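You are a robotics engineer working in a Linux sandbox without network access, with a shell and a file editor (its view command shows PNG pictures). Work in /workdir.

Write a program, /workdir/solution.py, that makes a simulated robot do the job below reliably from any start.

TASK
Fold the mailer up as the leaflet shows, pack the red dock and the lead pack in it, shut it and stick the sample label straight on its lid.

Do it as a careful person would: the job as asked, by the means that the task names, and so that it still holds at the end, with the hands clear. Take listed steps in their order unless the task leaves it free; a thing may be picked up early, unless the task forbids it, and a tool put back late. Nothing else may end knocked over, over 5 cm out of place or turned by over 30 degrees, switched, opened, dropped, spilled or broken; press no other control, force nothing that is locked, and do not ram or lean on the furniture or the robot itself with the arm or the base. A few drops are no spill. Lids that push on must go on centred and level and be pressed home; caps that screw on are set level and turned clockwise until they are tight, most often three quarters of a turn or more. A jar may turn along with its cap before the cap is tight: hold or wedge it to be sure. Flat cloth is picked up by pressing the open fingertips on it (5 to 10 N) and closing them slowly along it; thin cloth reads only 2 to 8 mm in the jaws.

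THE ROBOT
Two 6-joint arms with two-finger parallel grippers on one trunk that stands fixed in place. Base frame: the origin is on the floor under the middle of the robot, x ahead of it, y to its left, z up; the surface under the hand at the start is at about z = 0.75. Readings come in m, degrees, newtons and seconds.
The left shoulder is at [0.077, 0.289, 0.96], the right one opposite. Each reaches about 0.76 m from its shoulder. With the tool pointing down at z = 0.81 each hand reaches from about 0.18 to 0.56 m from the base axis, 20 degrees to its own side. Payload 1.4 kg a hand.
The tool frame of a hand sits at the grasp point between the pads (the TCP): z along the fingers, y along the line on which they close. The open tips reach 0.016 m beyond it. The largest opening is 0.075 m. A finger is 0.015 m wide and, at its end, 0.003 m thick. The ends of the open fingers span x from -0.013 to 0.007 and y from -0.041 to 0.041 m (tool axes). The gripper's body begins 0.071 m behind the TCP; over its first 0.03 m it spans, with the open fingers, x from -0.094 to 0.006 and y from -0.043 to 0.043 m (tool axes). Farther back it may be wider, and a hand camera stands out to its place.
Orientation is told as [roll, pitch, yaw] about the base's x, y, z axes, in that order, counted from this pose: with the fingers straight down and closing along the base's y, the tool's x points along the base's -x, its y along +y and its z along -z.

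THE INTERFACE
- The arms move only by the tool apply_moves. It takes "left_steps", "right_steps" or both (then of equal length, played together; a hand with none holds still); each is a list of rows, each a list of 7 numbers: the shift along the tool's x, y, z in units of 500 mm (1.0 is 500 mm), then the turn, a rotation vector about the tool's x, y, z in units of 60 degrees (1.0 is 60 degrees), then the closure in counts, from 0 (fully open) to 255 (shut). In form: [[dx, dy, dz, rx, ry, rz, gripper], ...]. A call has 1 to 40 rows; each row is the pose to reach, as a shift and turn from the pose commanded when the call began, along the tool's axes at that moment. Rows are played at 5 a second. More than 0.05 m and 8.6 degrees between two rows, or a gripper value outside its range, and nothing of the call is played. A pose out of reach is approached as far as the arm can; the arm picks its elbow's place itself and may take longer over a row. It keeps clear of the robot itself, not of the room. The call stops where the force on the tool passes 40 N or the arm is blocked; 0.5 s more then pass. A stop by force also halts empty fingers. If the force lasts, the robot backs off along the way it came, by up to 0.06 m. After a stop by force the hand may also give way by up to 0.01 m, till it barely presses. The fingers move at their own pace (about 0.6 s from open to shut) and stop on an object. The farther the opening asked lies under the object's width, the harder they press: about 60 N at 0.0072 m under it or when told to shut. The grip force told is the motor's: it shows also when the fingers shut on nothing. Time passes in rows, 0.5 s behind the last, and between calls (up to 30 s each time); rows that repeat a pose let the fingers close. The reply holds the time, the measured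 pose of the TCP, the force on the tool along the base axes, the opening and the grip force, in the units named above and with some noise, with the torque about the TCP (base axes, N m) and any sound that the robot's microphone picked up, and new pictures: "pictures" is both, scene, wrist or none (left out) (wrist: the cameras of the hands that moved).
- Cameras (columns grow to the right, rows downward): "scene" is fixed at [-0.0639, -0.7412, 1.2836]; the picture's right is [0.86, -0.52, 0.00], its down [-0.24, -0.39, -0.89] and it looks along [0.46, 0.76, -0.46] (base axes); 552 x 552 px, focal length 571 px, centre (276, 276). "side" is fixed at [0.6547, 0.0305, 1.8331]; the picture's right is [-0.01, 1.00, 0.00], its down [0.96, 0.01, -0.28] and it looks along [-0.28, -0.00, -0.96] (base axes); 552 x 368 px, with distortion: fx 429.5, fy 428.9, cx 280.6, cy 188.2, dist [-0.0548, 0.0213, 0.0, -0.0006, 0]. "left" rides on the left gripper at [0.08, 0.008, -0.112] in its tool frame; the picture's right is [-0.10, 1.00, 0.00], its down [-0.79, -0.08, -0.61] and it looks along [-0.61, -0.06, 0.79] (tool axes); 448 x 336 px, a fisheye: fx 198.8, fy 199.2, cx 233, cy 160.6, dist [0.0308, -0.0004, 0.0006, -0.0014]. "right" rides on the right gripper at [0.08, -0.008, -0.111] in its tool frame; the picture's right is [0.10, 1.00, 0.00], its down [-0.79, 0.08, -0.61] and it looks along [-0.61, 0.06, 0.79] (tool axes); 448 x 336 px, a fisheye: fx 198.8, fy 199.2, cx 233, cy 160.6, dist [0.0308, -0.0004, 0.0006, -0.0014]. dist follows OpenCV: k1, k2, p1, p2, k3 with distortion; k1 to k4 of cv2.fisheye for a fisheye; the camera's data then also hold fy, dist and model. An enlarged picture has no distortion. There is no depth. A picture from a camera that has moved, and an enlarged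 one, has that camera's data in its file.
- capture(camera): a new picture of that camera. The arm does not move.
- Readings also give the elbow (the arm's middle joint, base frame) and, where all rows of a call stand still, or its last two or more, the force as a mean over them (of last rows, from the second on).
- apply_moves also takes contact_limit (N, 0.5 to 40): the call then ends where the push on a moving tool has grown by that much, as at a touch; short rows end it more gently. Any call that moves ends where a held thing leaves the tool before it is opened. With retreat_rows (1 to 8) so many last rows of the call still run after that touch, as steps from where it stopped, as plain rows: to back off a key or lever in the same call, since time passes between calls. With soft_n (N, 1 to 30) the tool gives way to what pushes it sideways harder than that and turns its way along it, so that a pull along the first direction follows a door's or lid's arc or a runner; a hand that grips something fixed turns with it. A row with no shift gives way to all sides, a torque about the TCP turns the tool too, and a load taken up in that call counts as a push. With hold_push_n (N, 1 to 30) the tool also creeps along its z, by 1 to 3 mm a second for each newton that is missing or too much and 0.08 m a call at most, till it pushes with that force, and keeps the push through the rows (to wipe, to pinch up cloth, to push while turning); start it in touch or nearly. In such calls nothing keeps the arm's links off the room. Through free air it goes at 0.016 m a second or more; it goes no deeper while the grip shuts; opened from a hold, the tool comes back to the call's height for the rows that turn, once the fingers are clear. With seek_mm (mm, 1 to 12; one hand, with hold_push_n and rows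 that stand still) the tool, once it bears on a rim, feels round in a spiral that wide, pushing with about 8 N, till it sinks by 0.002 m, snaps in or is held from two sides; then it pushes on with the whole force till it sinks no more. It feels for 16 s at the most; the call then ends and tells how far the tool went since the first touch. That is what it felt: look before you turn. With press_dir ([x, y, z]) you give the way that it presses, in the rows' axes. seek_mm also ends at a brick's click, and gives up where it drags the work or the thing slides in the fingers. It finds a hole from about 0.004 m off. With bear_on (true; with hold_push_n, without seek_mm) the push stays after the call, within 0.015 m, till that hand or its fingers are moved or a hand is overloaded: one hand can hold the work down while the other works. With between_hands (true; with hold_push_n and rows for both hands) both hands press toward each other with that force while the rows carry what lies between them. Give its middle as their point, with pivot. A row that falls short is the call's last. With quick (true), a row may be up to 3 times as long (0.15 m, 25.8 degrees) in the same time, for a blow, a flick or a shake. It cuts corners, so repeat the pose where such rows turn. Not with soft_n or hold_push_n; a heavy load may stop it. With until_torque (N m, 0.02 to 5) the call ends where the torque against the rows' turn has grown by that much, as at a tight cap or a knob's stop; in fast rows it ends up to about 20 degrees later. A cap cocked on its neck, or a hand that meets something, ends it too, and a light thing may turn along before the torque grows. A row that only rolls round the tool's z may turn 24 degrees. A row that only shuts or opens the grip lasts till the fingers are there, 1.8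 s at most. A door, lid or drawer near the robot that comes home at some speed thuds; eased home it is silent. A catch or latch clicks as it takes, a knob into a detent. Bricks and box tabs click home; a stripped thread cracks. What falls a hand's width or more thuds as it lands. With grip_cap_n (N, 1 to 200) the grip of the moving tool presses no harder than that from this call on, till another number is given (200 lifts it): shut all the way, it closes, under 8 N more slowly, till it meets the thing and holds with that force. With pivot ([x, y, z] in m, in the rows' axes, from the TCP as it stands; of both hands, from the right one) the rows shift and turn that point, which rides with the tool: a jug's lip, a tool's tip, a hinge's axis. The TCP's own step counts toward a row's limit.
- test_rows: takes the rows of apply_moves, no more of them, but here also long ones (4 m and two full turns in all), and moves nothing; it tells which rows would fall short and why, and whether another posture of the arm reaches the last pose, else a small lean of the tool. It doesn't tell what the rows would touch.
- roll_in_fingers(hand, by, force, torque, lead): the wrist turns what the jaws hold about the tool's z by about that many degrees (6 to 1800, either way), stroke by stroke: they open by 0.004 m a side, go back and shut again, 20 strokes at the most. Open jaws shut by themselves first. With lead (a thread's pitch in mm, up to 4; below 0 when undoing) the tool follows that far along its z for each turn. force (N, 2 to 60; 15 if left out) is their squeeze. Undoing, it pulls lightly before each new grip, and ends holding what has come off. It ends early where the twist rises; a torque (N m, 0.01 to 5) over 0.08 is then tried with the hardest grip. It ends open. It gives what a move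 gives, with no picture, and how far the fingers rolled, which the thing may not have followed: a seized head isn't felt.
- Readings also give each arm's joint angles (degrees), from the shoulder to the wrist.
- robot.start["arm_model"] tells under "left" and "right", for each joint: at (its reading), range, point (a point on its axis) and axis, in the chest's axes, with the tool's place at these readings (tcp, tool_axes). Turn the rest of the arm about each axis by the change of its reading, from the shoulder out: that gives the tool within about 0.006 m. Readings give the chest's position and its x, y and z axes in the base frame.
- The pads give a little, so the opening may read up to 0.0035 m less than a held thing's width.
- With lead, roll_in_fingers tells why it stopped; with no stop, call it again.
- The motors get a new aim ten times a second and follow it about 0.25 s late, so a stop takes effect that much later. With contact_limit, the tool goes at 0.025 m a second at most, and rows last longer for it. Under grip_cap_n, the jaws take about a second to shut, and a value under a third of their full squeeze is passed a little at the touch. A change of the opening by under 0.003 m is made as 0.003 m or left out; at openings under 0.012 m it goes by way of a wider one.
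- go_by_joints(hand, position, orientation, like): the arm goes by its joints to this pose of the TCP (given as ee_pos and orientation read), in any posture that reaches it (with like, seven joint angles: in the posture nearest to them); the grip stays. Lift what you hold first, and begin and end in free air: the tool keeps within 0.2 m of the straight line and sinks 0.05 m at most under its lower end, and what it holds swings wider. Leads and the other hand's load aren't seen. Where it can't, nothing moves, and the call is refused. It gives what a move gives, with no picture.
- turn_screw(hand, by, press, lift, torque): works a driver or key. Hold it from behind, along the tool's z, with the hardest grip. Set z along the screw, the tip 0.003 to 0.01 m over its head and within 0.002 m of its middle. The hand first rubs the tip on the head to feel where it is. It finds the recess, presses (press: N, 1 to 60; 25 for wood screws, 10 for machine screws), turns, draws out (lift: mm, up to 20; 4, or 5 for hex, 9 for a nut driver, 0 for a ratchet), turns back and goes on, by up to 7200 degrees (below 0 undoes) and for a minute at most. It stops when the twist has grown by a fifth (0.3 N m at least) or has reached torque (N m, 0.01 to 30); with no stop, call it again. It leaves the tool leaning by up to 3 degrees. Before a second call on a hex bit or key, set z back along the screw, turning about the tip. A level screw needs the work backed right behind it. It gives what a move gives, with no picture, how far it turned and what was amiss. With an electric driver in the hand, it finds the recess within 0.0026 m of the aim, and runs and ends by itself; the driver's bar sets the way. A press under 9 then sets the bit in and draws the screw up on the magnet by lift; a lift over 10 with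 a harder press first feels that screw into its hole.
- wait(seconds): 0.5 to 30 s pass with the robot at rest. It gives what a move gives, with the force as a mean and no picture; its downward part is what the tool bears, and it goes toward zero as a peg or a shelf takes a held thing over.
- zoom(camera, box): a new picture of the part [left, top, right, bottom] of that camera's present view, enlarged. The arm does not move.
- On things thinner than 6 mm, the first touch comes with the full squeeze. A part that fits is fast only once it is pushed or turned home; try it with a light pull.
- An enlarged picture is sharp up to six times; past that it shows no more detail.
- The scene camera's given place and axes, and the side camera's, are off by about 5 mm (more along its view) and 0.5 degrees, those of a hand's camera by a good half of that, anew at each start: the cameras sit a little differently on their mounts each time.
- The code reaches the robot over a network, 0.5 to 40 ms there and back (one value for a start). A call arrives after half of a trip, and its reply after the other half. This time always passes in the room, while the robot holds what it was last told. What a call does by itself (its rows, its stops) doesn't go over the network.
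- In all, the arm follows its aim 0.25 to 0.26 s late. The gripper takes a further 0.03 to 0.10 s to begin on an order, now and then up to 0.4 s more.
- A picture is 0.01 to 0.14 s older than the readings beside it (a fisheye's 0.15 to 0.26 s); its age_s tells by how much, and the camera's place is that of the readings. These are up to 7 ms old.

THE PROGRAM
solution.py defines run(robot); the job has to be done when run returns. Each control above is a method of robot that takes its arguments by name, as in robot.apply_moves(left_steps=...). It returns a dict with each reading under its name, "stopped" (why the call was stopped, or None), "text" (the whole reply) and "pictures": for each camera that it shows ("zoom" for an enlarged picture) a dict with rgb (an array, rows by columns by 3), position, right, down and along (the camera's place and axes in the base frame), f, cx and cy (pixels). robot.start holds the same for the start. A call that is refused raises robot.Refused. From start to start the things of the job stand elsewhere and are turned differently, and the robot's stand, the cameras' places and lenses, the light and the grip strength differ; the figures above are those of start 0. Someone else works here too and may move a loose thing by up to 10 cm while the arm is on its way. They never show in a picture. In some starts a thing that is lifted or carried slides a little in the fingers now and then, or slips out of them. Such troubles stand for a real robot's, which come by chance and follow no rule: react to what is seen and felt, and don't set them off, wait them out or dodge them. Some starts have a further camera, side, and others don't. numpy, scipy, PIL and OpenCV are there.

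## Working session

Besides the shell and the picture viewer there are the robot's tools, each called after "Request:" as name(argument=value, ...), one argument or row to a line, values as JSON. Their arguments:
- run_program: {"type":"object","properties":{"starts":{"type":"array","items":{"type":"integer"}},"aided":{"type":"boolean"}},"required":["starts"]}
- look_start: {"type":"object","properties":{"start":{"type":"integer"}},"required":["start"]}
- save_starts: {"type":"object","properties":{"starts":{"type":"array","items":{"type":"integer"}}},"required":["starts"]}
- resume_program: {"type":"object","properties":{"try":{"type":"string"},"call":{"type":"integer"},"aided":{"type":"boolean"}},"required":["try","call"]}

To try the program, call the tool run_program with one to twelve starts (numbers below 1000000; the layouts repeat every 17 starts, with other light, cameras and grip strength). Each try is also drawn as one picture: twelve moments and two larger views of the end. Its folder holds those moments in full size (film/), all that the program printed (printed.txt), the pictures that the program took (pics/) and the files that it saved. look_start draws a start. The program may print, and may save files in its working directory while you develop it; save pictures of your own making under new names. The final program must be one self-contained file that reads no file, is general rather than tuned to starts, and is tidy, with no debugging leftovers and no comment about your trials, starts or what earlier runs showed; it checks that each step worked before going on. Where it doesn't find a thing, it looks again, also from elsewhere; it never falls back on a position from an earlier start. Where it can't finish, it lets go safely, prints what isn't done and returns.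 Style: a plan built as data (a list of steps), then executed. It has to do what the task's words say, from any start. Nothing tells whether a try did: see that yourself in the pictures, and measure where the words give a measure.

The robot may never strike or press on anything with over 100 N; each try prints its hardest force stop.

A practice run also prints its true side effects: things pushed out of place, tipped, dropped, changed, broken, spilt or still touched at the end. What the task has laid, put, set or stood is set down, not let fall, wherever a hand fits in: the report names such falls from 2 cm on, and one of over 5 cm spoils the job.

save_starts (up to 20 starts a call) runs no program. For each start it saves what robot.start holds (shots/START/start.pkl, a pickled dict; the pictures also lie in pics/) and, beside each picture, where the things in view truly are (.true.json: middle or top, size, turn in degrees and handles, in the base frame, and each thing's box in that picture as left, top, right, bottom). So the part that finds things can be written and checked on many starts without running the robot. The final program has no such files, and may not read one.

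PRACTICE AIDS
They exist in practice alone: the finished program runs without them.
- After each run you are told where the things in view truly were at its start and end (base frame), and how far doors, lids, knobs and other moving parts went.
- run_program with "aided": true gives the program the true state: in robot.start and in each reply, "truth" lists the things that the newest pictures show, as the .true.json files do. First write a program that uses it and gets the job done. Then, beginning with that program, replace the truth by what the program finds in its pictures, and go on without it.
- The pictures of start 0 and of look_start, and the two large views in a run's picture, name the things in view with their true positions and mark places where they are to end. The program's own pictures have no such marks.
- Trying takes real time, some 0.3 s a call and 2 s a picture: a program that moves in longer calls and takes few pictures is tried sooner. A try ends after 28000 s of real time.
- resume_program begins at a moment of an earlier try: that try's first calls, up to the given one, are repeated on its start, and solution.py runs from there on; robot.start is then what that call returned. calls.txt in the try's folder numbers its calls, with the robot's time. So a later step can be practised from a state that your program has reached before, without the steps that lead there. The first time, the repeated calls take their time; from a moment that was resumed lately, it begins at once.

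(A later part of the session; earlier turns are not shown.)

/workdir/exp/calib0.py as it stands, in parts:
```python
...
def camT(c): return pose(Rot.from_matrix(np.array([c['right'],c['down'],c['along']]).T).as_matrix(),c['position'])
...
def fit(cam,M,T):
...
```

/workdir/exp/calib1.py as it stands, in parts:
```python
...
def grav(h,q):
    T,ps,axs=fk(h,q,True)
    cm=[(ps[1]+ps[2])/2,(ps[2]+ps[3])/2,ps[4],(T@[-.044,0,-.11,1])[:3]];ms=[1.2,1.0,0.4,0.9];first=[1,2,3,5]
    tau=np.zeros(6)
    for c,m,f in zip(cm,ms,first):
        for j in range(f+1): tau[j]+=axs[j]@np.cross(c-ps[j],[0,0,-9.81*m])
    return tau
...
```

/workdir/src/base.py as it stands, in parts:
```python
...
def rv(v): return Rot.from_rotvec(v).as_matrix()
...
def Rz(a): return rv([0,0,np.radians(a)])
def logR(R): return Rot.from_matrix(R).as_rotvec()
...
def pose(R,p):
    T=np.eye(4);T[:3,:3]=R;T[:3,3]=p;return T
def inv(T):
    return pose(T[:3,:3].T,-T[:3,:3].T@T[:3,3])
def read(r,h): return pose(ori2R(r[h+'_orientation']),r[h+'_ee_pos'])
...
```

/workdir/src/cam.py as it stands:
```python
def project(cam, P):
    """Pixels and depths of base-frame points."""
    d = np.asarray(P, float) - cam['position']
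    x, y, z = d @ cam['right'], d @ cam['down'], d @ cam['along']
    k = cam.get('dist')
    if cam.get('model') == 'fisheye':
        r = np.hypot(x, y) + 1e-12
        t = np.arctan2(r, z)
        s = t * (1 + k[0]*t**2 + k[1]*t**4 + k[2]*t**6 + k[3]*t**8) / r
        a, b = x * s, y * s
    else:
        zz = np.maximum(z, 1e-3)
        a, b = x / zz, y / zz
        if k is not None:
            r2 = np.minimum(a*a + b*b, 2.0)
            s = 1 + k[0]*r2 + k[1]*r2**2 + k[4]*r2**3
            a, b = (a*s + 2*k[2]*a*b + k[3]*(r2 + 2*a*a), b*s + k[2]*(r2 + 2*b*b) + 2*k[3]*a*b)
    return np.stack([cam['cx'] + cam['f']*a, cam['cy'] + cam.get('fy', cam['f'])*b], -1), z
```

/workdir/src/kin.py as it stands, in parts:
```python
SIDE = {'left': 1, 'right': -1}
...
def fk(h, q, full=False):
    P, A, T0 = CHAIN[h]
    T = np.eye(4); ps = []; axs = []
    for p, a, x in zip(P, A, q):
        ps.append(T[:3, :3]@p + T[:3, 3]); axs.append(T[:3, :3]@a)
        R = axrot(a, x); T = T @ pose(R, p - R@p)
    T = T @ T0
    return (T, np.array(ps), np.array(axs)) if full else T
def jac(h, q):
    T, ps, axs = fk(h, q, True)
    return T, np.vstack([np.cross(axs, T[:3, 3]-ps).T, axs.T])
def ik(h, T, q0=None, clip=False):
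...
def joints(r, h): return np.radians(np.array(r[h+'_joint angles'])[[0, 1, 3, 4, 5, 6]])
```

```bash
cd /workdir; cat > exp/id1.py <<'EOF'
exec(open('src/base.py').read());exec(open('src/kin.py').read())
import pickle
log=pickle.load(open('runs/005_start9/log.pkl','rb'))
prev=None
for i,(h,r,c) in enumerate(log):
    if h not in SIDE: continue
    q=joints(r,h);qc,_=ik(h,c[h],q)
    if prev is not None and (i<32 or 101<i<123): print(h[0],round(r['t'],1),'dcmd',np.degrees(qc-prev).round(1),'err',np.degrees(q-qc).round(1),'F',r[h+'_contact_force'],[k for k in r if 'short' in k])
    prev=qc
EOF
python3 exp/id1.py
```

```text
l 7.1 dcmd [-0.7  0.7 -0.7 -1.4  1.4  2.1] err [ 0.  -1.2  0.6  1.1 -0.4 -0.8] F [-3.3, -0.7, 1.4] []
l 7.9 dcmd [-0.7  0.7 -0.7 -1.4  1.4  2.1] err [ 0.3 -1.3  0.8  0.7 -0.9 -0.4] F [-2.6, -0.8, 1.4] []
l 9.0 dcmd [-0.7  0.7 -0.7 -1.4  1.4  2.1] err [ 0.4 -1.1  0.7  0.7 -0.9 -0.8] F [-3.1, -1.8, 1.2] []
l 9.7 dcmd [ 0.7 -0.7  0.7  1.4 -1.4 -2.1] err [-0.2 -0.4 -0.  -0.5  0.4  0.7] F [-0.3, 0.4, 0.0] []
l 10.4 dcmd [ 0.7 -0.7  0.7  1.4 -1.4 -2.1] err [-0.6  0.2 -0.4 -0.7  1.1  0.8] F [0.3, 1.5, 0.0] []
l 11.6 dcmd [ 0.7 -0.7  0.7  1.4 -1.4 -2.1] err [-0.4  0.9 -0.3 -0.6  1.   0.3] F [2.3, 0.5, -1.3] []
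l 14.5 dcmd [ 25.6 -24.8  18.    0.5  43.8  52. ] err [-0.3  1.1  0.4 -0.5 -0.6 -0.6] F [1.5, 0.4, -1.0] []
l 15.2 dcmd [-0.7 -0.7  0.7 -1.4 -1.4 -2.1] err [ 0.1  1.2 -0.3  0.6  0.7  0.7] F [2.0, -1.0, 0.2] []
l 15.9 dcmd [-0.7 -0.7  0.7 -1.4 -1.4 -2.1] err [ 0.5  1.1 -0.6  0.7  1.1  0.8] F [2.9, -2.2, -0.1] []
l 17.0 dcmd [-0.7 -0.7  0.7 -1.4 -1.4 -2.1] err [ 0.4  0.9 -0.5  0.5  0.9  0.7] F [1.9, -0.8, 0.6] []
l 17.8 dcmd [ 0.7  0.7 -0.7  1.4  1.4  2.1] err [ 0.   0.3  0.1 -0.7 -0.5 -0.7] F [-0.6, 0.8, -0.9] []
l 18.5 dcmd [ 0.7  0.7 -0.7  1.4  1.4  2.1] err [-0.5 -0.4  0.8 -0.8 -0.9 -0.8] F [-2.6, 0.7, -0.1] []
l 19.6 dcmd [ 0.7  0.7 -0.7  1.4  1.4  2.1] err [-0.3 -0.8  0.7 -0.5 -0.5 -0.5] F [-2.8, 1.2, -0.5] []
l 23.3 dcmd [ 19.8  17.6 -31.5  12.8  -3.9 -62.2] err [-0.3 -1.   0.7 -0.5  0.9  0.8] F [-2.3, 2.3, 0.0] []
l 24.1 dcmd [ 0.7  0.7 -0.7  1.4 -1.4  2.1] err [-0.4 -1.3  1.3 -1.   1.1 -0.7] F [-2.2, 2.5, -0.4] []
l 24.8 dcmd [ 0.7  0.7 -0.7  1.4 -1.4  2.1] err [-0.2 -1.1  0.9 -0.7  1.2 -0.8] F [-1.9, 3.4, 0.8] []
l 25.9 dcmd [ 0.7  0.7 -0.7  1.4 -1.4  2.1] err [-0.3 -1.1  0.8 -0.5  1.  -0.4] F [-2.1, 2.7, -0.6] []
l 26.6 dcmd [-0.7 -0.7  0.7 -1.4  1.4 -2.1] err [ 0.1 -0.4  0.1  0.9 -0.3  0.9] F [-1.8, 1.0, 0.8] []
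l 27.3 dcmd [-0.7 -0.7  0.7 -1.4  1.4 -2.1] err [ 0.5  0.2 -0.5  1.  -0.7  0.9] F [0.9, -1.0, -0.6] []
l 28.4 dcmd [-0.7 -0.7  0.7 -1.4  1.4 -2.1] err [ 0.4  0.9 -0.3  0.3 -0.7  0.3] F [2.5, -2.5, 0.2] []
l 31.2 dcmd [ -6.1 -11.3  19.5 -32.1 -10.   37.2] err [ 0.5  1.5 -0.8  1.   0.9 -0.4] F [2.7, -1.3, -0.2] []
l 31.9 dcmd [-0.7  0.7 -0.7  1.4  1.4  2.1] err [ 0.4  0.8 -0.2 -0.5 -0.4 -0.6] F [1.2, -1.0, -1.0] []
l 32.6 dcmd [-0.7  0.7 -0.7  1.4  1.4  2.1] err [ 0.4  0.2  0.5 -0.9 -1.  -0.8] F [-1.2, 0.8, -1.0] []
l 33.7 dcmd [-0.7  0.7 -0.7  1.4  1.4  2.1] err [ 0.5 -0.5  1.  -0.8 -0.6 -0.3] F [-2.1, 0.8, -0.6] []
l 34.5 dcmd [ 0.7 -0.7  0.7 -1.4 -1.4 -2.1] err [-0.   0.2  0.3  0.6  0.7  0.8] F [-0.8, 0.1, -0.5] []
l 35.2 dcmd [ 0.7 -0.7  0.7 -1.4 -1.4 -2.1] err [-0.4  0.8 -0.3  0.9  1.   0.9] F [1.4, 0.1, 0.5] []
l 36.3 dcmd [ 0.7 -0.7  0.7 -1.4 -1.4 -2.1] err [-0.4  1.4 -0.6  0.9  0.6  0.4] F [3.3, -1.4, -0.1] []
l 38.8 dcmd [  8.7  -2.1   6.2  17.1  28.  -18.8] err [-0.4  1.1 -0.7  0.  -0.7  0.4] F [1.6, -0.6, -0.3] []
r 125.2 dcmd [ 0.7  0.7 -0.7  1.4  1.4 -2.1] err [-0.5 -0.9  0.6 -0.4 -1.   0.7] F [-3.5, -1.9, 0.2] []
r 125.9 dcmd [ 0.7  0.7 -0.7  1.4  1.4 -2.1] err [-0.3 -1.2  0.9 -0.7 -0.7  1. ] F [-3.5, -3.5, -0.7] []
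r 127.0 dcmd [ 0.7  0.7 -0.7  1.4  1.4 -2.1] err [-0.5 -1.2  0.8 -0.5 -0.7  0.4] F [-3.1, -2.5, 0.5] []
r 127.8 dcmd [-0.7 -0.7  0.7 -1.4 -1.4  2.1] err [ 0.  -0.5  0.1  0.9  0.5 -0.7] F [-1.3, 0.1, 0.6] []
r 128.5 dcmd [-0.7 -0.7  0.7 -1.4 -1.4  2.1] err [ 0.5  0.2 -0.6  1.3  0.7 -0.8] F [-0.1, 0.6, -0.9] []
r 129.6 dcmd [-0.7 -0.7  0.7 -1.4 -1.4  2.1] err [ 0.3  0.8 -0.8  0.7  0.5 -0.6] F [2.4, 1.8, -0.1] []
r 132.3 dcmd [-15.   10.1  -5.   -9.9 -49.7 -20.9] err [ 0.2 -1.2  0.8  0.5  0.9  0.6] F [-2.9, -0.1, 0.3] []
r 133.1 dcmd [ 0.7  0.7  0.7 -1.4  1.4  2.1] err [-0.2 -1.1  0.1  1.1 -0.4 -0.8] F [-1.4, -0.9, 0.3] []
r 133.8 dcmd [ 0.7  0.7  0.7 -1.4  1.4  2.1] err [-0.4 -1.2 -0.5  1.  -0.9 -0.8] F [0.1, -0.3, 1.4] []
r 134.9 dcmd [ 0.7  0.7  0.7 -1.4  1.4  2.1] err [-0.4 -1.1 -0.6  0.4 -0.9 -0.4] F [0.7, -1.1, 2.4] []
r 135.6 dcmd [-0.7 -0.7 -0.7  1.4 -1.4 -2.1] err [ 0.  -0.4  0.1 -0.7  0.5  0.8] F [-0.2, 0.4, 0.7] []
r 136.3 dcmd [-0.7 -0.7 -0.7  1.4 -1.4 -2.1] err [ 0.4  0.3  0.7 -0.7  1.1  0.8] F [-1.4, -0.1, -1.4] []
r 137.5 dcmd [-0.7 -0.7 -0.7  1.4 -1.4 -2.1] err [ 0.2  1.   0.8 -0.7  0.6  0.5] F [-1.4, -0.3, -0.3] []
r 141.0 dcmd [  9.1   2.6 -30.5  61.2  23.8 -76.1] err [-0.4 -0.4  0.5 -0.3 -0.5  0.6] F [-2.4, -1.1, -1.2] []
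r 141.9 dcmd [ 0.7 -0.7 -0.7  1.4  1.4  2.1] err [-0.4  0.3  1.2 -0.7 -0.9 -0.7] F [-1.7, -1.6, -1.0] []
r 142.6 dcmd [ 0.7 -0.7 -0.7  1.4  1.4  2.1] err [-0.3  1.   0.3 -0.3 -0.8 -0.9] F [-1.5, -1.0, -0.6] []
r 143.8 dcmd [ 0.7 -0.7 -0.7  1.4  1.4  2.1] err [-0.3  1.6  1.  -0.4 -0.7 -0.7] F [-0.5, -1.0, -0.7] []
r 144.5 dcmd [-0.7  0.7  0.7 -1.4 -1.4 -2.1] err [0.2 0.9 0.3 0.4 0.6 0.8] F [0.9, 0.3, -0.2] []
r 145.2 dcmd [-0.7  0.7  0.7 -1.4 -1.4 -2.1] err [ 0.5  0.3 -0.2  0.3  1.   1. ] F [2.8, 1.5, 0.1] []
r 146.3 dcmd [-0.7  0.7  0.7 -1.4 -1.4 -2.1] err [ 0.4 -0.4 -0.7  0.6  0.5  0.6] F [1.8, 0.6, 1.3] []
r 150.8 dcmd [  4.8 -23.5  42.7 -33.8  24.8 114.1] err [-0.3  1.4 -0.7  0.3 -0.4 -0.6] F [2.5, 0.4, 0.2] []
```

```bash
cd /workdir; cat > exp/calib2.py <<'EOF'
exec(open('exp/calib0.py').read().split("if __name__")[0])
from scipy.optimize import least_squares
log=pickle.load(open('runs/005_start9/log.pkl','rb'))
M=pose(Rz(3.1),[0.413,0.030,0.751]);D=[]
for h,r,cmd in log:
    if h not in SIDE or h not in r['pictures']: continue
    cam=r['pictures'][h];T0=camT(cam);T,n,e=fit(cam,M,T0);q=joints(r,h);q2,_=ik(h,read(r,h),q);qc,_=ik(h,cmd[h],q)
    if n>80 and e<0.3: D.append((h,q2,read(r,h),T0,T,np.degrees(qc-q2)))
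pickle.dump(D,open('v/cal2.pkl','wb'));print(len(D))
for d in D[::9]: print(d[0],(inv(d[2])@d[3])[:3,3])
EOF
python3 exp/calib2.py; cat > exp/calib3.py <<'EOF'
exec(open('exp/calib1.py').read().split("for name")[0])
D=pickle.load(open('v/cal2.pkl','rb'))
G=[grav(d[0],d[1]) for d in D];F=[inv(fk(d[0],d[1])) for d in D]
q0=np.radians([20,40,80,55,90,0.])
for use in ('','g','b','s','gb','gbs','gbsw'):
  def res(x,show=False):
    o=[]
    for (h,q,Tr,T0,T,e),g,f in zip(D,G,F):
        y=x[3:45] if h=='left' else x[45:]
        dq=y[:6]+('g' in use)*y[12:18]*g+('s' in use)*y[18:24]*(q-q0)+('b' in use)*y[24:30]*np.clip(e/[.4,1.1,.7,.7,.8,.6],-1,1)+('w' in use)*y[30:36]*(q-q0)**2
        Tm=fk(h,q+dq)@f@T0@pose(rv(y[6:9]),y[9:12])
        W=pose(Rz(np.degrees(x[2])),[0,0,0]);W[:3,3]=np.array([.413,.03,0])-W[:3,:3]@[.413,.03,0]+[x[0],x[1],0];Tt=W@T
        K=inv(T0)@Tr
        o.append(np.r_[((Tm@K)-(Tt@K))[:3,3]*1e3,np.degrees(logR(Tm[:3,:3].T@Tt[:3,:3]))*3])
    if show: return np.array(o)
    return np.r_[np.ravel(o),x[:2]*2e4,x[2]*2000,x[3:]*20]
  x=least_squares(res,np.zeros(87),max_nfev=5).x
  r=res(x,True);L=np.array([d[0]=='left' for d in D]);print(use,'rms',r[L].std(0).round(2),r[~L].std(0).round(2),x[:3])
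  for y in(x[3:45],x[45:]): print('  off',np.degrees(y[:6]).round(2),'mount',np.degrees(y[6:9]).round(2),(y[9:12]*1e3).round(1),*[(k,v.round(2)) for k,v in (('g',np.degrees(y[12:18])),('s',y[18:24]*100),('b',np.degrees(y[24:30])),('w',y[30:36]*100)) if k in use])
EOF
python3 exp/calib3.py
```

```text
84
left [ 0.0813  0.0082 -0.1115]
left [ 0.0808  0.0084 -0.1116]
left [ 0.0809  0.0081 -0.1115]
left [ 0.0808  0.008  -0.1117]
left [ 0.0809  0.0082 -0.1114]
right [ 0.0797 -0.01   -0.1122]
right [ 0.0798 -0.0099 -0.1123]
right [ 0.08   -0.0102 -0.1126]
right [ 0.08   -0.0097 -0.1125]
right [ 0.0796 -0.0096 -0.1125]
 rms [1.88 2.12 1.31 0.85 0.87 1.43] [1.27 1.53 1.06 0.68 0.77 0.82] [ 0.0001 -0.     -0.0006]
  off [ 0.38 -0.67  1.69 -2.92 -0.41 -0.43] mount [-0.5   0.69  0.05] [-2.7 -3.4 -7.9]
  off [ 0.25 -0.85  2.06 -2.81 -0.14 -1.14] mount [-0.46  0.6  -0.86] [ 1.  -0.5  2.5]
g rms [1.42 2.02 1.15 0.86 0.97 0.93] [1.05 1.42 0.99 0.63 0.79 0.8 ] [ 0.0001 -0.     -0.0008]
  off [ 0.44 -2.03  0.86 -3.06 -0.46 -0.24] mount [-0.48  0.57  0.04] [-1.6 -3.7 -6.6] ('g', array([-0.  ,  0.1 ,  0.29,  0.18,  1.55, -0.  ]))
  off [ 0.24 -1.98  1.22 -2.79 -0.23 -1.05] mount [-0.52  0.65 -0.95] [ 0.6 -1.1  3.4] ('g', array([-0.  ,  0.1 ,  0.22,  0.18,  0.91,  0.  ]))
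b rms [1.71 1.88 1.29 0.83 0.69 1.31] [1.09 1.11 1.06 0.62 0.6  0.73] [ 0.0001 -0.     -0.0006]
  off [ 0.39 -0.67  1.65 -2.9  -0.42 -0.44] mount [-0.51  0.7   0.04] [-2.7 -3.5 -8. ] ('b', array([-0.19, -0.04, -0.11, -0.14, -0.14, -0.15]))
  off [ 0.26 -0.87  2.07 -2.8  -0.15 -1.24] mount [-0.47  0.55 -0.79] [ 1.1 -0.5  2.6] ('b', array([-0.19, -0.03, -0.05, -0.07, -0.16, -0.15]))
s rms [1.15 1.59 1.05 0.92 0.84 0.88] [0.96 1.32 0.94 0.63 0.71 0.84] [ 0.0001  0.     -0.0007]
  off [ 0.47 -1.58  3.22 -3.84 -0.45  0.04] mount [-0.27  0.49  0.17] [-0.4 -2.3 -6.7] ('s', array([ 0.72, -1.41, -2.52, -1.16, -0.69, -0.  ]))
  off [ 0.29 -1.09  2.42 -3.06 -0.17 -0.95] mount [-0.47  0.62 -0.9 ] [ 0.3 -0.8  3. ] ('s', array([ 0.21, -0.41, -1.47, -0.93, -0.48, -0.42]))
gb rms [1.23 1.76 1.1  0.83 0.82 0.8 ] [0.8  1.   0.96 0.59 0.63 0.71] [ 0.0001 -0.     -0.0007]
  off [ 0.44 -2.03  0.88 -3.04 -0.46 -0.28] mount [-0.48  0.6   0.01] [-1.8 -3.8 -6.7] ('g', array([0.  , 0.1 , 0.28, 0.17, 1.43, 0.  ])) ('b', array([-0.19, -0.06, -0.09, -0.13, -0.09, -0.14]))
  off [ 0.26 -2.01  1.32 -2.77 -0.23 -1.17] mount [-0.53  0.57 -0.87] [ 0.8 -1.   3.4] ('g', array([ 0.  ,  0.1 ,  0.19,  0.12,  0.73, -0.  ])) ('b', array([-0.19, -0.05, -0.04, -0.06, -0.14, -0.15]))
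gbs rms [0.88 1.08 0.93 0.94 0.73 0.67] [0.65 0.7  0.8  0.55 0.53 0.77] [ 0.0001  0.     -0.0006]
  off [ 0.42 -1.02  4.22 -3.98 -0.44 -0.  ] mount [-0.29  0.5   0.16] [-0.7 -2.5 -6.3] ('g', array([-0.  , -0.06, -0.25,  1.11, -0.01,  0.  ])) ('s', array([ 0.96, -0.38, -2.34,  0.43, -0.56,  0.01])) ('b', array([-0.2 , -0.07, -0.05, -0.1 , -0.1 , -0.13]))
  off [ 0.27  1.67  1.91 -3.36 -0.07 -1.07] mount [-0.38  0.59 -0.79] [ 0.5 -0.9  3. ] ('g', array([ 0.  , -0.3 ,  0.1 ,  1.22, -0.27, -0.  ])) ('s', array([ 0.58,  3.16, -0.96,  0.94, -0.36, -0.29])) ('b', array([-0.2 , -0.04, -0.03, -0.06, -0.16, -0.13]))
gbsw rms [0.81 0.95 0.95 0.87 0.72 0.6 ] [0.66 0.64 0.72 0.59 0.48 0.73] [ 0.      0.     -0.0006]
  off [ 0.4   0.47  3.24 -3.85 -0.38  0.07] mount [-0.25  0.45  0.13] [-0.8 -2.3 -6. ] ('g', array([-0.  , -0.23,  0.  ,  0.01,  0.36,  0.  ])) ('s', array([ 1.06,  0.3 , -3.53, -2.07, -0.45, -0.14])) ('b', array([-0.2 , -0.08, -0.03, -0.07, -0.1 , -0.13])) ('w', array([-0.12, -4.68,  1.95, -1.48, -0.25, -0.41]))
  off [ 0.27  3.16  0.24 -3.27 -0.09 -1.06] mount [-0.34  0.58 -0.85] [ 0.5 -1.   3.1] ('g', array([-0.  , -0.46,  0.48,  0.68, -0.52, -0.  ])) ('s', array([ 0.95,  4.88, -1.04,  0.5 , -0.53, -0.36])) ('b', array([-0.2 , -0.05, -0.03, -0.06, -0.15, -0.13])) ('w', array([-1.57, -3.01,  0.8 ,  0.15, -0.19,  0.14]))
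```

Request:
save_starts(
  starts=[17,18,19,20,21,22,33,50,101,202,303,404,505,1006,2007,30008,40009,500010,600011,700012],
)

```text
shots/17: start.pkl, pics/000_scene.true.json, pics/000_right.true.json, pics/000_left.true.json, pics/000_side.true.json
shots/18: start.pkl, pics/000_scene.true.json, pics/000_right.true.json, pics/000_left.true.json, pics/000_side.true.json
shots/19: start.pkl, pics/000_scene.true.json, pics/000_right.true.json, pics/000_left.true.json, pics/000_side.true.json
shots/20: start.pkl, pics/000_scene.true.json, pics/000_right.true.json, pics/000_left.true.json, pics/000_side.true.json
shots/21: start.pkl, pics/000_scene.true.json, pics/000_right.true.json, pics/000_left.true.json, pics/000_side.true.json
shots/22: start.pkl, pics/000_scene.true.json, pics/000_right.true.json, pics/000_left.true.json, pics/000_side.true.json
shots/33: start.pkl, pics/000_scene.true.json, pics/000_right.true.json, pics/000_left.true.json, pics/000_side.true.json
shots/50: start.pkl, pics/000_scene.true.json, pics/000_right.true.json, pics/000_left.true.json, pics/000_side.true.json
shots/101: start.pkl, pics/000_scene.true.json, pics/000_right.true.json, pics/000_left.true.json, pics/000_side.true.json
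shots/202: start.pkl, pics/000_scene.true.json, pics/000_right.true.json, pics/000_left.true.json, pics/000_side.true.json
shots/303: start.pkl, pics/000_scene.true.json, pics/000_right.true.json, pics/000_left.true.json, pics/000_side.true.json
shots/404: start.pkl, pics/000_scene.true.json, pics/000_right.true.json, pics/000_left.true.json, pics/000_side.true.json
shots/505: start.pkl, pics/000_scene.true.json, pics/000_right.true.json, pics/000_left.true.json, pics/000_side.true.json
shots/1006: start.pkl, pics/000_scene.true.json, pics/000_right.true.json, pics/000_left.true.json, pics/000_side.true.json
shots/2007: start.pkl, pics/000_scene.true.json, pics/000_right.true.json, pics/000_left.true.json, pics/000_side.true.json
shots/30008: start.pkl, pics/000_scene.true.json, pics/000_right.true.json, pics/000_left.true.json, pics/000_side.true.json
shots/40009: start.pkl, pics/000_scene.true.json, pics/000_right.true.json, pics/000_left.true.json, pics/000_side.true.json
shots/500010: start.pkl, pics/000_scene.true.json, pics/000_right.true.json, pics/000_left.true.json, pics/000_side.true.json
shots/600011: start.pkl, pics/000_scene.true.json, pics/000_right.true.json, pics/000_left.true.json, pics/000_side.true.json
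shots/700012: start.pkl, pics/000_scene.true.json, pics/000_right.true.json, pics/000_left.true.json, pics/000_side.true.json
```

```bash
cd /workdir; python3 - <<'EOF'
import json,glob,pickle,os
import numpy as np
for i in sorted(int(x) for x in os.listdir('shots')):
    if i<17: continue
    T={}
    for f in glob.glob(f'shots/{i}/pics/*.true.json'):
        for t in json.load(open(f))['things']: T[t['name']]=t
    s=pickle.load(open(f'shots/{i}/start.pkl','rb'))
    print(i,i%17,len(s['pictures']),s['pictures']['scene']['position'].round(2),s['pictures']['left']['f'],T['mailer']['centre'],T['mailer']['yaw'],T['mailer']['size'],T.get('sample label',{}).get('centre'),T.get('red dock',{}).get('centre'))
EOF
```

```text
17 0 4 [-0.09 -1.18  1.12] 198.8 [0.377, 0.041, 0.751] -106.0 [0.161, 0.102, 0.002] [0.466, 0.32, 0.825] [0.244, -0.265, 0.778]
18 1 4 [-0.07 -0.78  1.08] 198.8 [0.475, 0.033, 0.751] -146.0 [0.161, 0.102, 0.002] [0.56, 0.38, 0.825] [0.434, -0.323, 0.778]
19 2 4 [-0.24 -1.15  1.21] 198.8 [0.443, -0.196, 0.751] -73.0 [0.161, 0.102, 0.002] [0.545, 0.19, 0.825] [0.367, -0.479, 0.778]
20 3 4 [ 0.17 -1.18  1.17] 198.8 [0.385, 0.051, 0.751] -93.0 [0.161, 0.102, 0.002] [0.351, 0.412, 0.825] [0.487, -0.235, 0.778]
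21 4 4 [-0.1  -0.73  1.06] 198.8 [0.376, 0.038, 0.751] -108.0 [0.161, 0.102, 0.002] [0.296, 0.415, 0.825] [0.389, -0.325, 0.778]
22 5 4 [ 0.29 -0.89  1.07] 198.8 [0.398, 0.147, 0.751] -76.0 [0.161, 0.102, 0.002] [0.276, 0.476, 0.825] [0.532, -0.17, 0.779]
33 16 4 [ 1.15 -0.63  1.12] 198.8 [0.261, 0.347, 0.751] -59.0 [0.161, 0.102, 0.002] [0.047, 0.607, 0.825] [0.66, 0.186, 0.778]
50 16 4 [ 1.17 -0.16  1.3 ] 198.8 [0.261, 0.347, 0.751] -59.0 [0.161, 0.102, 0.002] [0.047, 0.607, 0.825] [0.66, 0.186, 0.778]
101 16 4 [ 0.85 -0.39  1.18] 198.8 [0.261, 0.347, 0.751] -59.0 [0.161, 0.102, 0.002] [0.047, 0.607, 0.825] [0.66, 0.186, 0.778]
202 15 4 [ 0.65 -0.87  1.18] 198.8 [0.344, 0.068, 0.751] -74.0 [0.161, 0.102, 0.002] [0.384, 0.352, 0.825] [0.565, -0.26, 0.778]
303 14 4 [ 0.02 -1.11  1.2 ] 198.8 [0.462, 0.048, 0.751] -126.0 [0.161, 0.102, 0.002] [0.478, 0.387, 0.825] [0.529, -0.246, 0.778]
404 13 4 [ 0.04 -0.78  1.21] 198.8 [0.408, 0.088, 0.751] -99.0 [0.161, 0.102, 0.002] [0.302, 0.393, 0.825] [0.361, -0.295, 0.778]
505 12 4 [-0.2  -1.53  1.19] 198.8 [0.405, 0.094, 0.751] -108.0 [0.161, 0.102, 0.002] [0.412, 0.49, 0.825] [0.565, -0.183, 0.778]
1006 3 4 [ 0.3  -0.86  1.12] 198.8 [0.385, 0.051, 0.751] -93.0 [0.161, 0.102, 0.002] [0.351, 0.412, 0.825] [0.487, -0.235, 0.778]
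2007 1 4 [ 0.25 -0.88  1.26] 198.8 [0.475, 0.033, 0.751] -146.0 [0.161, 0.102, 0.002] [0.56, 0.38, 0.825] [0.435, -0.323, 0.778]
30008 3 4 [ 0.   -0.74  1.18] 198.8 [0.385, 0.051, 0.751] -93.0 [0.161, 0.102, 0.002] [0.351, 0.412, 0.825] [0.487, -0.235, 0.778]
40009 8 4 [ 0.14 -1.3   1.32] 198.8 [0.282, -0.112, 0.751] -110.0 [0.161, 0.102, 0.002] [0.439, 0.223, 0.825] [0.355, -0.444, 0.778]
500010 6 4 [ 1.19 -0.88  1.12] 198.8 [0.363, 0.039, 0.751] -59.0 [0.161, 0.102, 0.002] [0.334, 0.44, 0.825] [0.366, -0.193, 0.778]
600011 13 4 [ 0.02 -1.16  1.21] 198.8 [0.408, 0.088, 0.751] -99.0 [0.161, 0.102, 0.002] [0.302, 0.393, 0.825] [0.361, -0.295, 0.778]
700012 3 4 [ 0.28 -0.86  1.1 ] 198.8 [0.385, 0.051, 0.751] -93.0 [0.161, 0.102, 0.002] [0.351, 0.412, 0.825] [0.487, -0.235, 0.778]
```

```bash
cd /workdir
cat > exp/id2.py <<'EOF'
exec(open('src/base.py').read());exec(open('src/kin.py').read())
import pickle
log=pickle.load(open('runs/005_start9/log.pkl','rb'))
for H in SIDE:
    E=[];Tq=[];S=[];Q=[];prev=None
    for i,(h,r,c) in enumerate(log):
        if h!=H: continue
        q,_=ik(h,read(r,h),joints(r,h));qc,_=ik(h,c[h],q)
        J=jac(h,q)[1];E.append(qc-q);Tq.append(-J.T@np.r_[r[h+'_contact_force'],r[h+'_torque']]);Q.append(q)
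        S.append(np.zeros(6) if prev is None else np.where(abs(q-prev)>np.radians(.4),np.sign(q-prev),0));prev=q
    E=np.array(E);Tq=np.array(Tq);S=np.array(S)
    print(H,'kp',np.array([np.polyfit(E[:,j],Tq[:,j],1) for j in range(6)]).T.round(2))
    for j in range(6):
        a,b=np.degrees(E[S[:,j]>0,j]),np.degrees(E[S[:,j]<0,j]);print(j,'+ %.2f sd %.2f  - %.2f sd %.2f'%(a.mean(),a.std(),b.mean(),b.std()))
ks=set()
for h,r,c in log: ks|={l.split(':')[0] for l in r['text'].split('\n')}
print(ks)
EOF
python3 exp/id2.py
```

```text
left kp [[ 26.1   -5.35  57.56 -18.81   3.81   1.31]
 [  0.01  -0.1    0.01  -0.1   -0.    -0.01]]
0 + 0.36 sd 0.09  - -0.36 sd 0.11
1 + 1.11 sd 0.54  - -0.93 sd 0.80
2 + 0.47 sd 0.32  - -0.68 sd 0.36
3 + 0.57 sd 0.37  - -0.72 sd 0.36
4 + 0.83 sd 0.17  - -0.90 sd 0.20
5 + 0.66 sd 0.19  - -0.64 sd 0.27
right kp [[29.92 -2.56 59.1  -2.56 -1.42  2.22]
 [-0.02 -0.11  0.07 -0.17  0.01  0.01]]
0 + 0.37 sd 0.09  - -0.32 sd 0.09
1 + 1.23 sd 0.27  - -0.88 sd 0.87
2 + 0.38 sd 0.47  - -0.95 sd 0.32
3 + 0.73 sd 0.32  - -0.69 sd 0.46
4 + 0.75 sd 0.19  - -0.81 sd 0.20
5 + 0.72 sd 0.17  - -0.69 sd 0.25
{'left_gripper_force', 'right_elbow', 'right_mean force', "right joints allow a turn about the tool's z of", 'right_orientation', 'right_contact_force', 'left_elbow', 'left_ee_pos', 'left_gripper_width', 'right_gripper_width', 'left_torque', 'right_gripper_force', "left joints allow a turn about the tool's z of", 'left_joint angles', 'left_contact_force', 'chest axes', 'left_orientation', 'right_joint angles', 't', 'right_ee_pos', 'left_mean force', 'right_torque', 'chest position'}
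```

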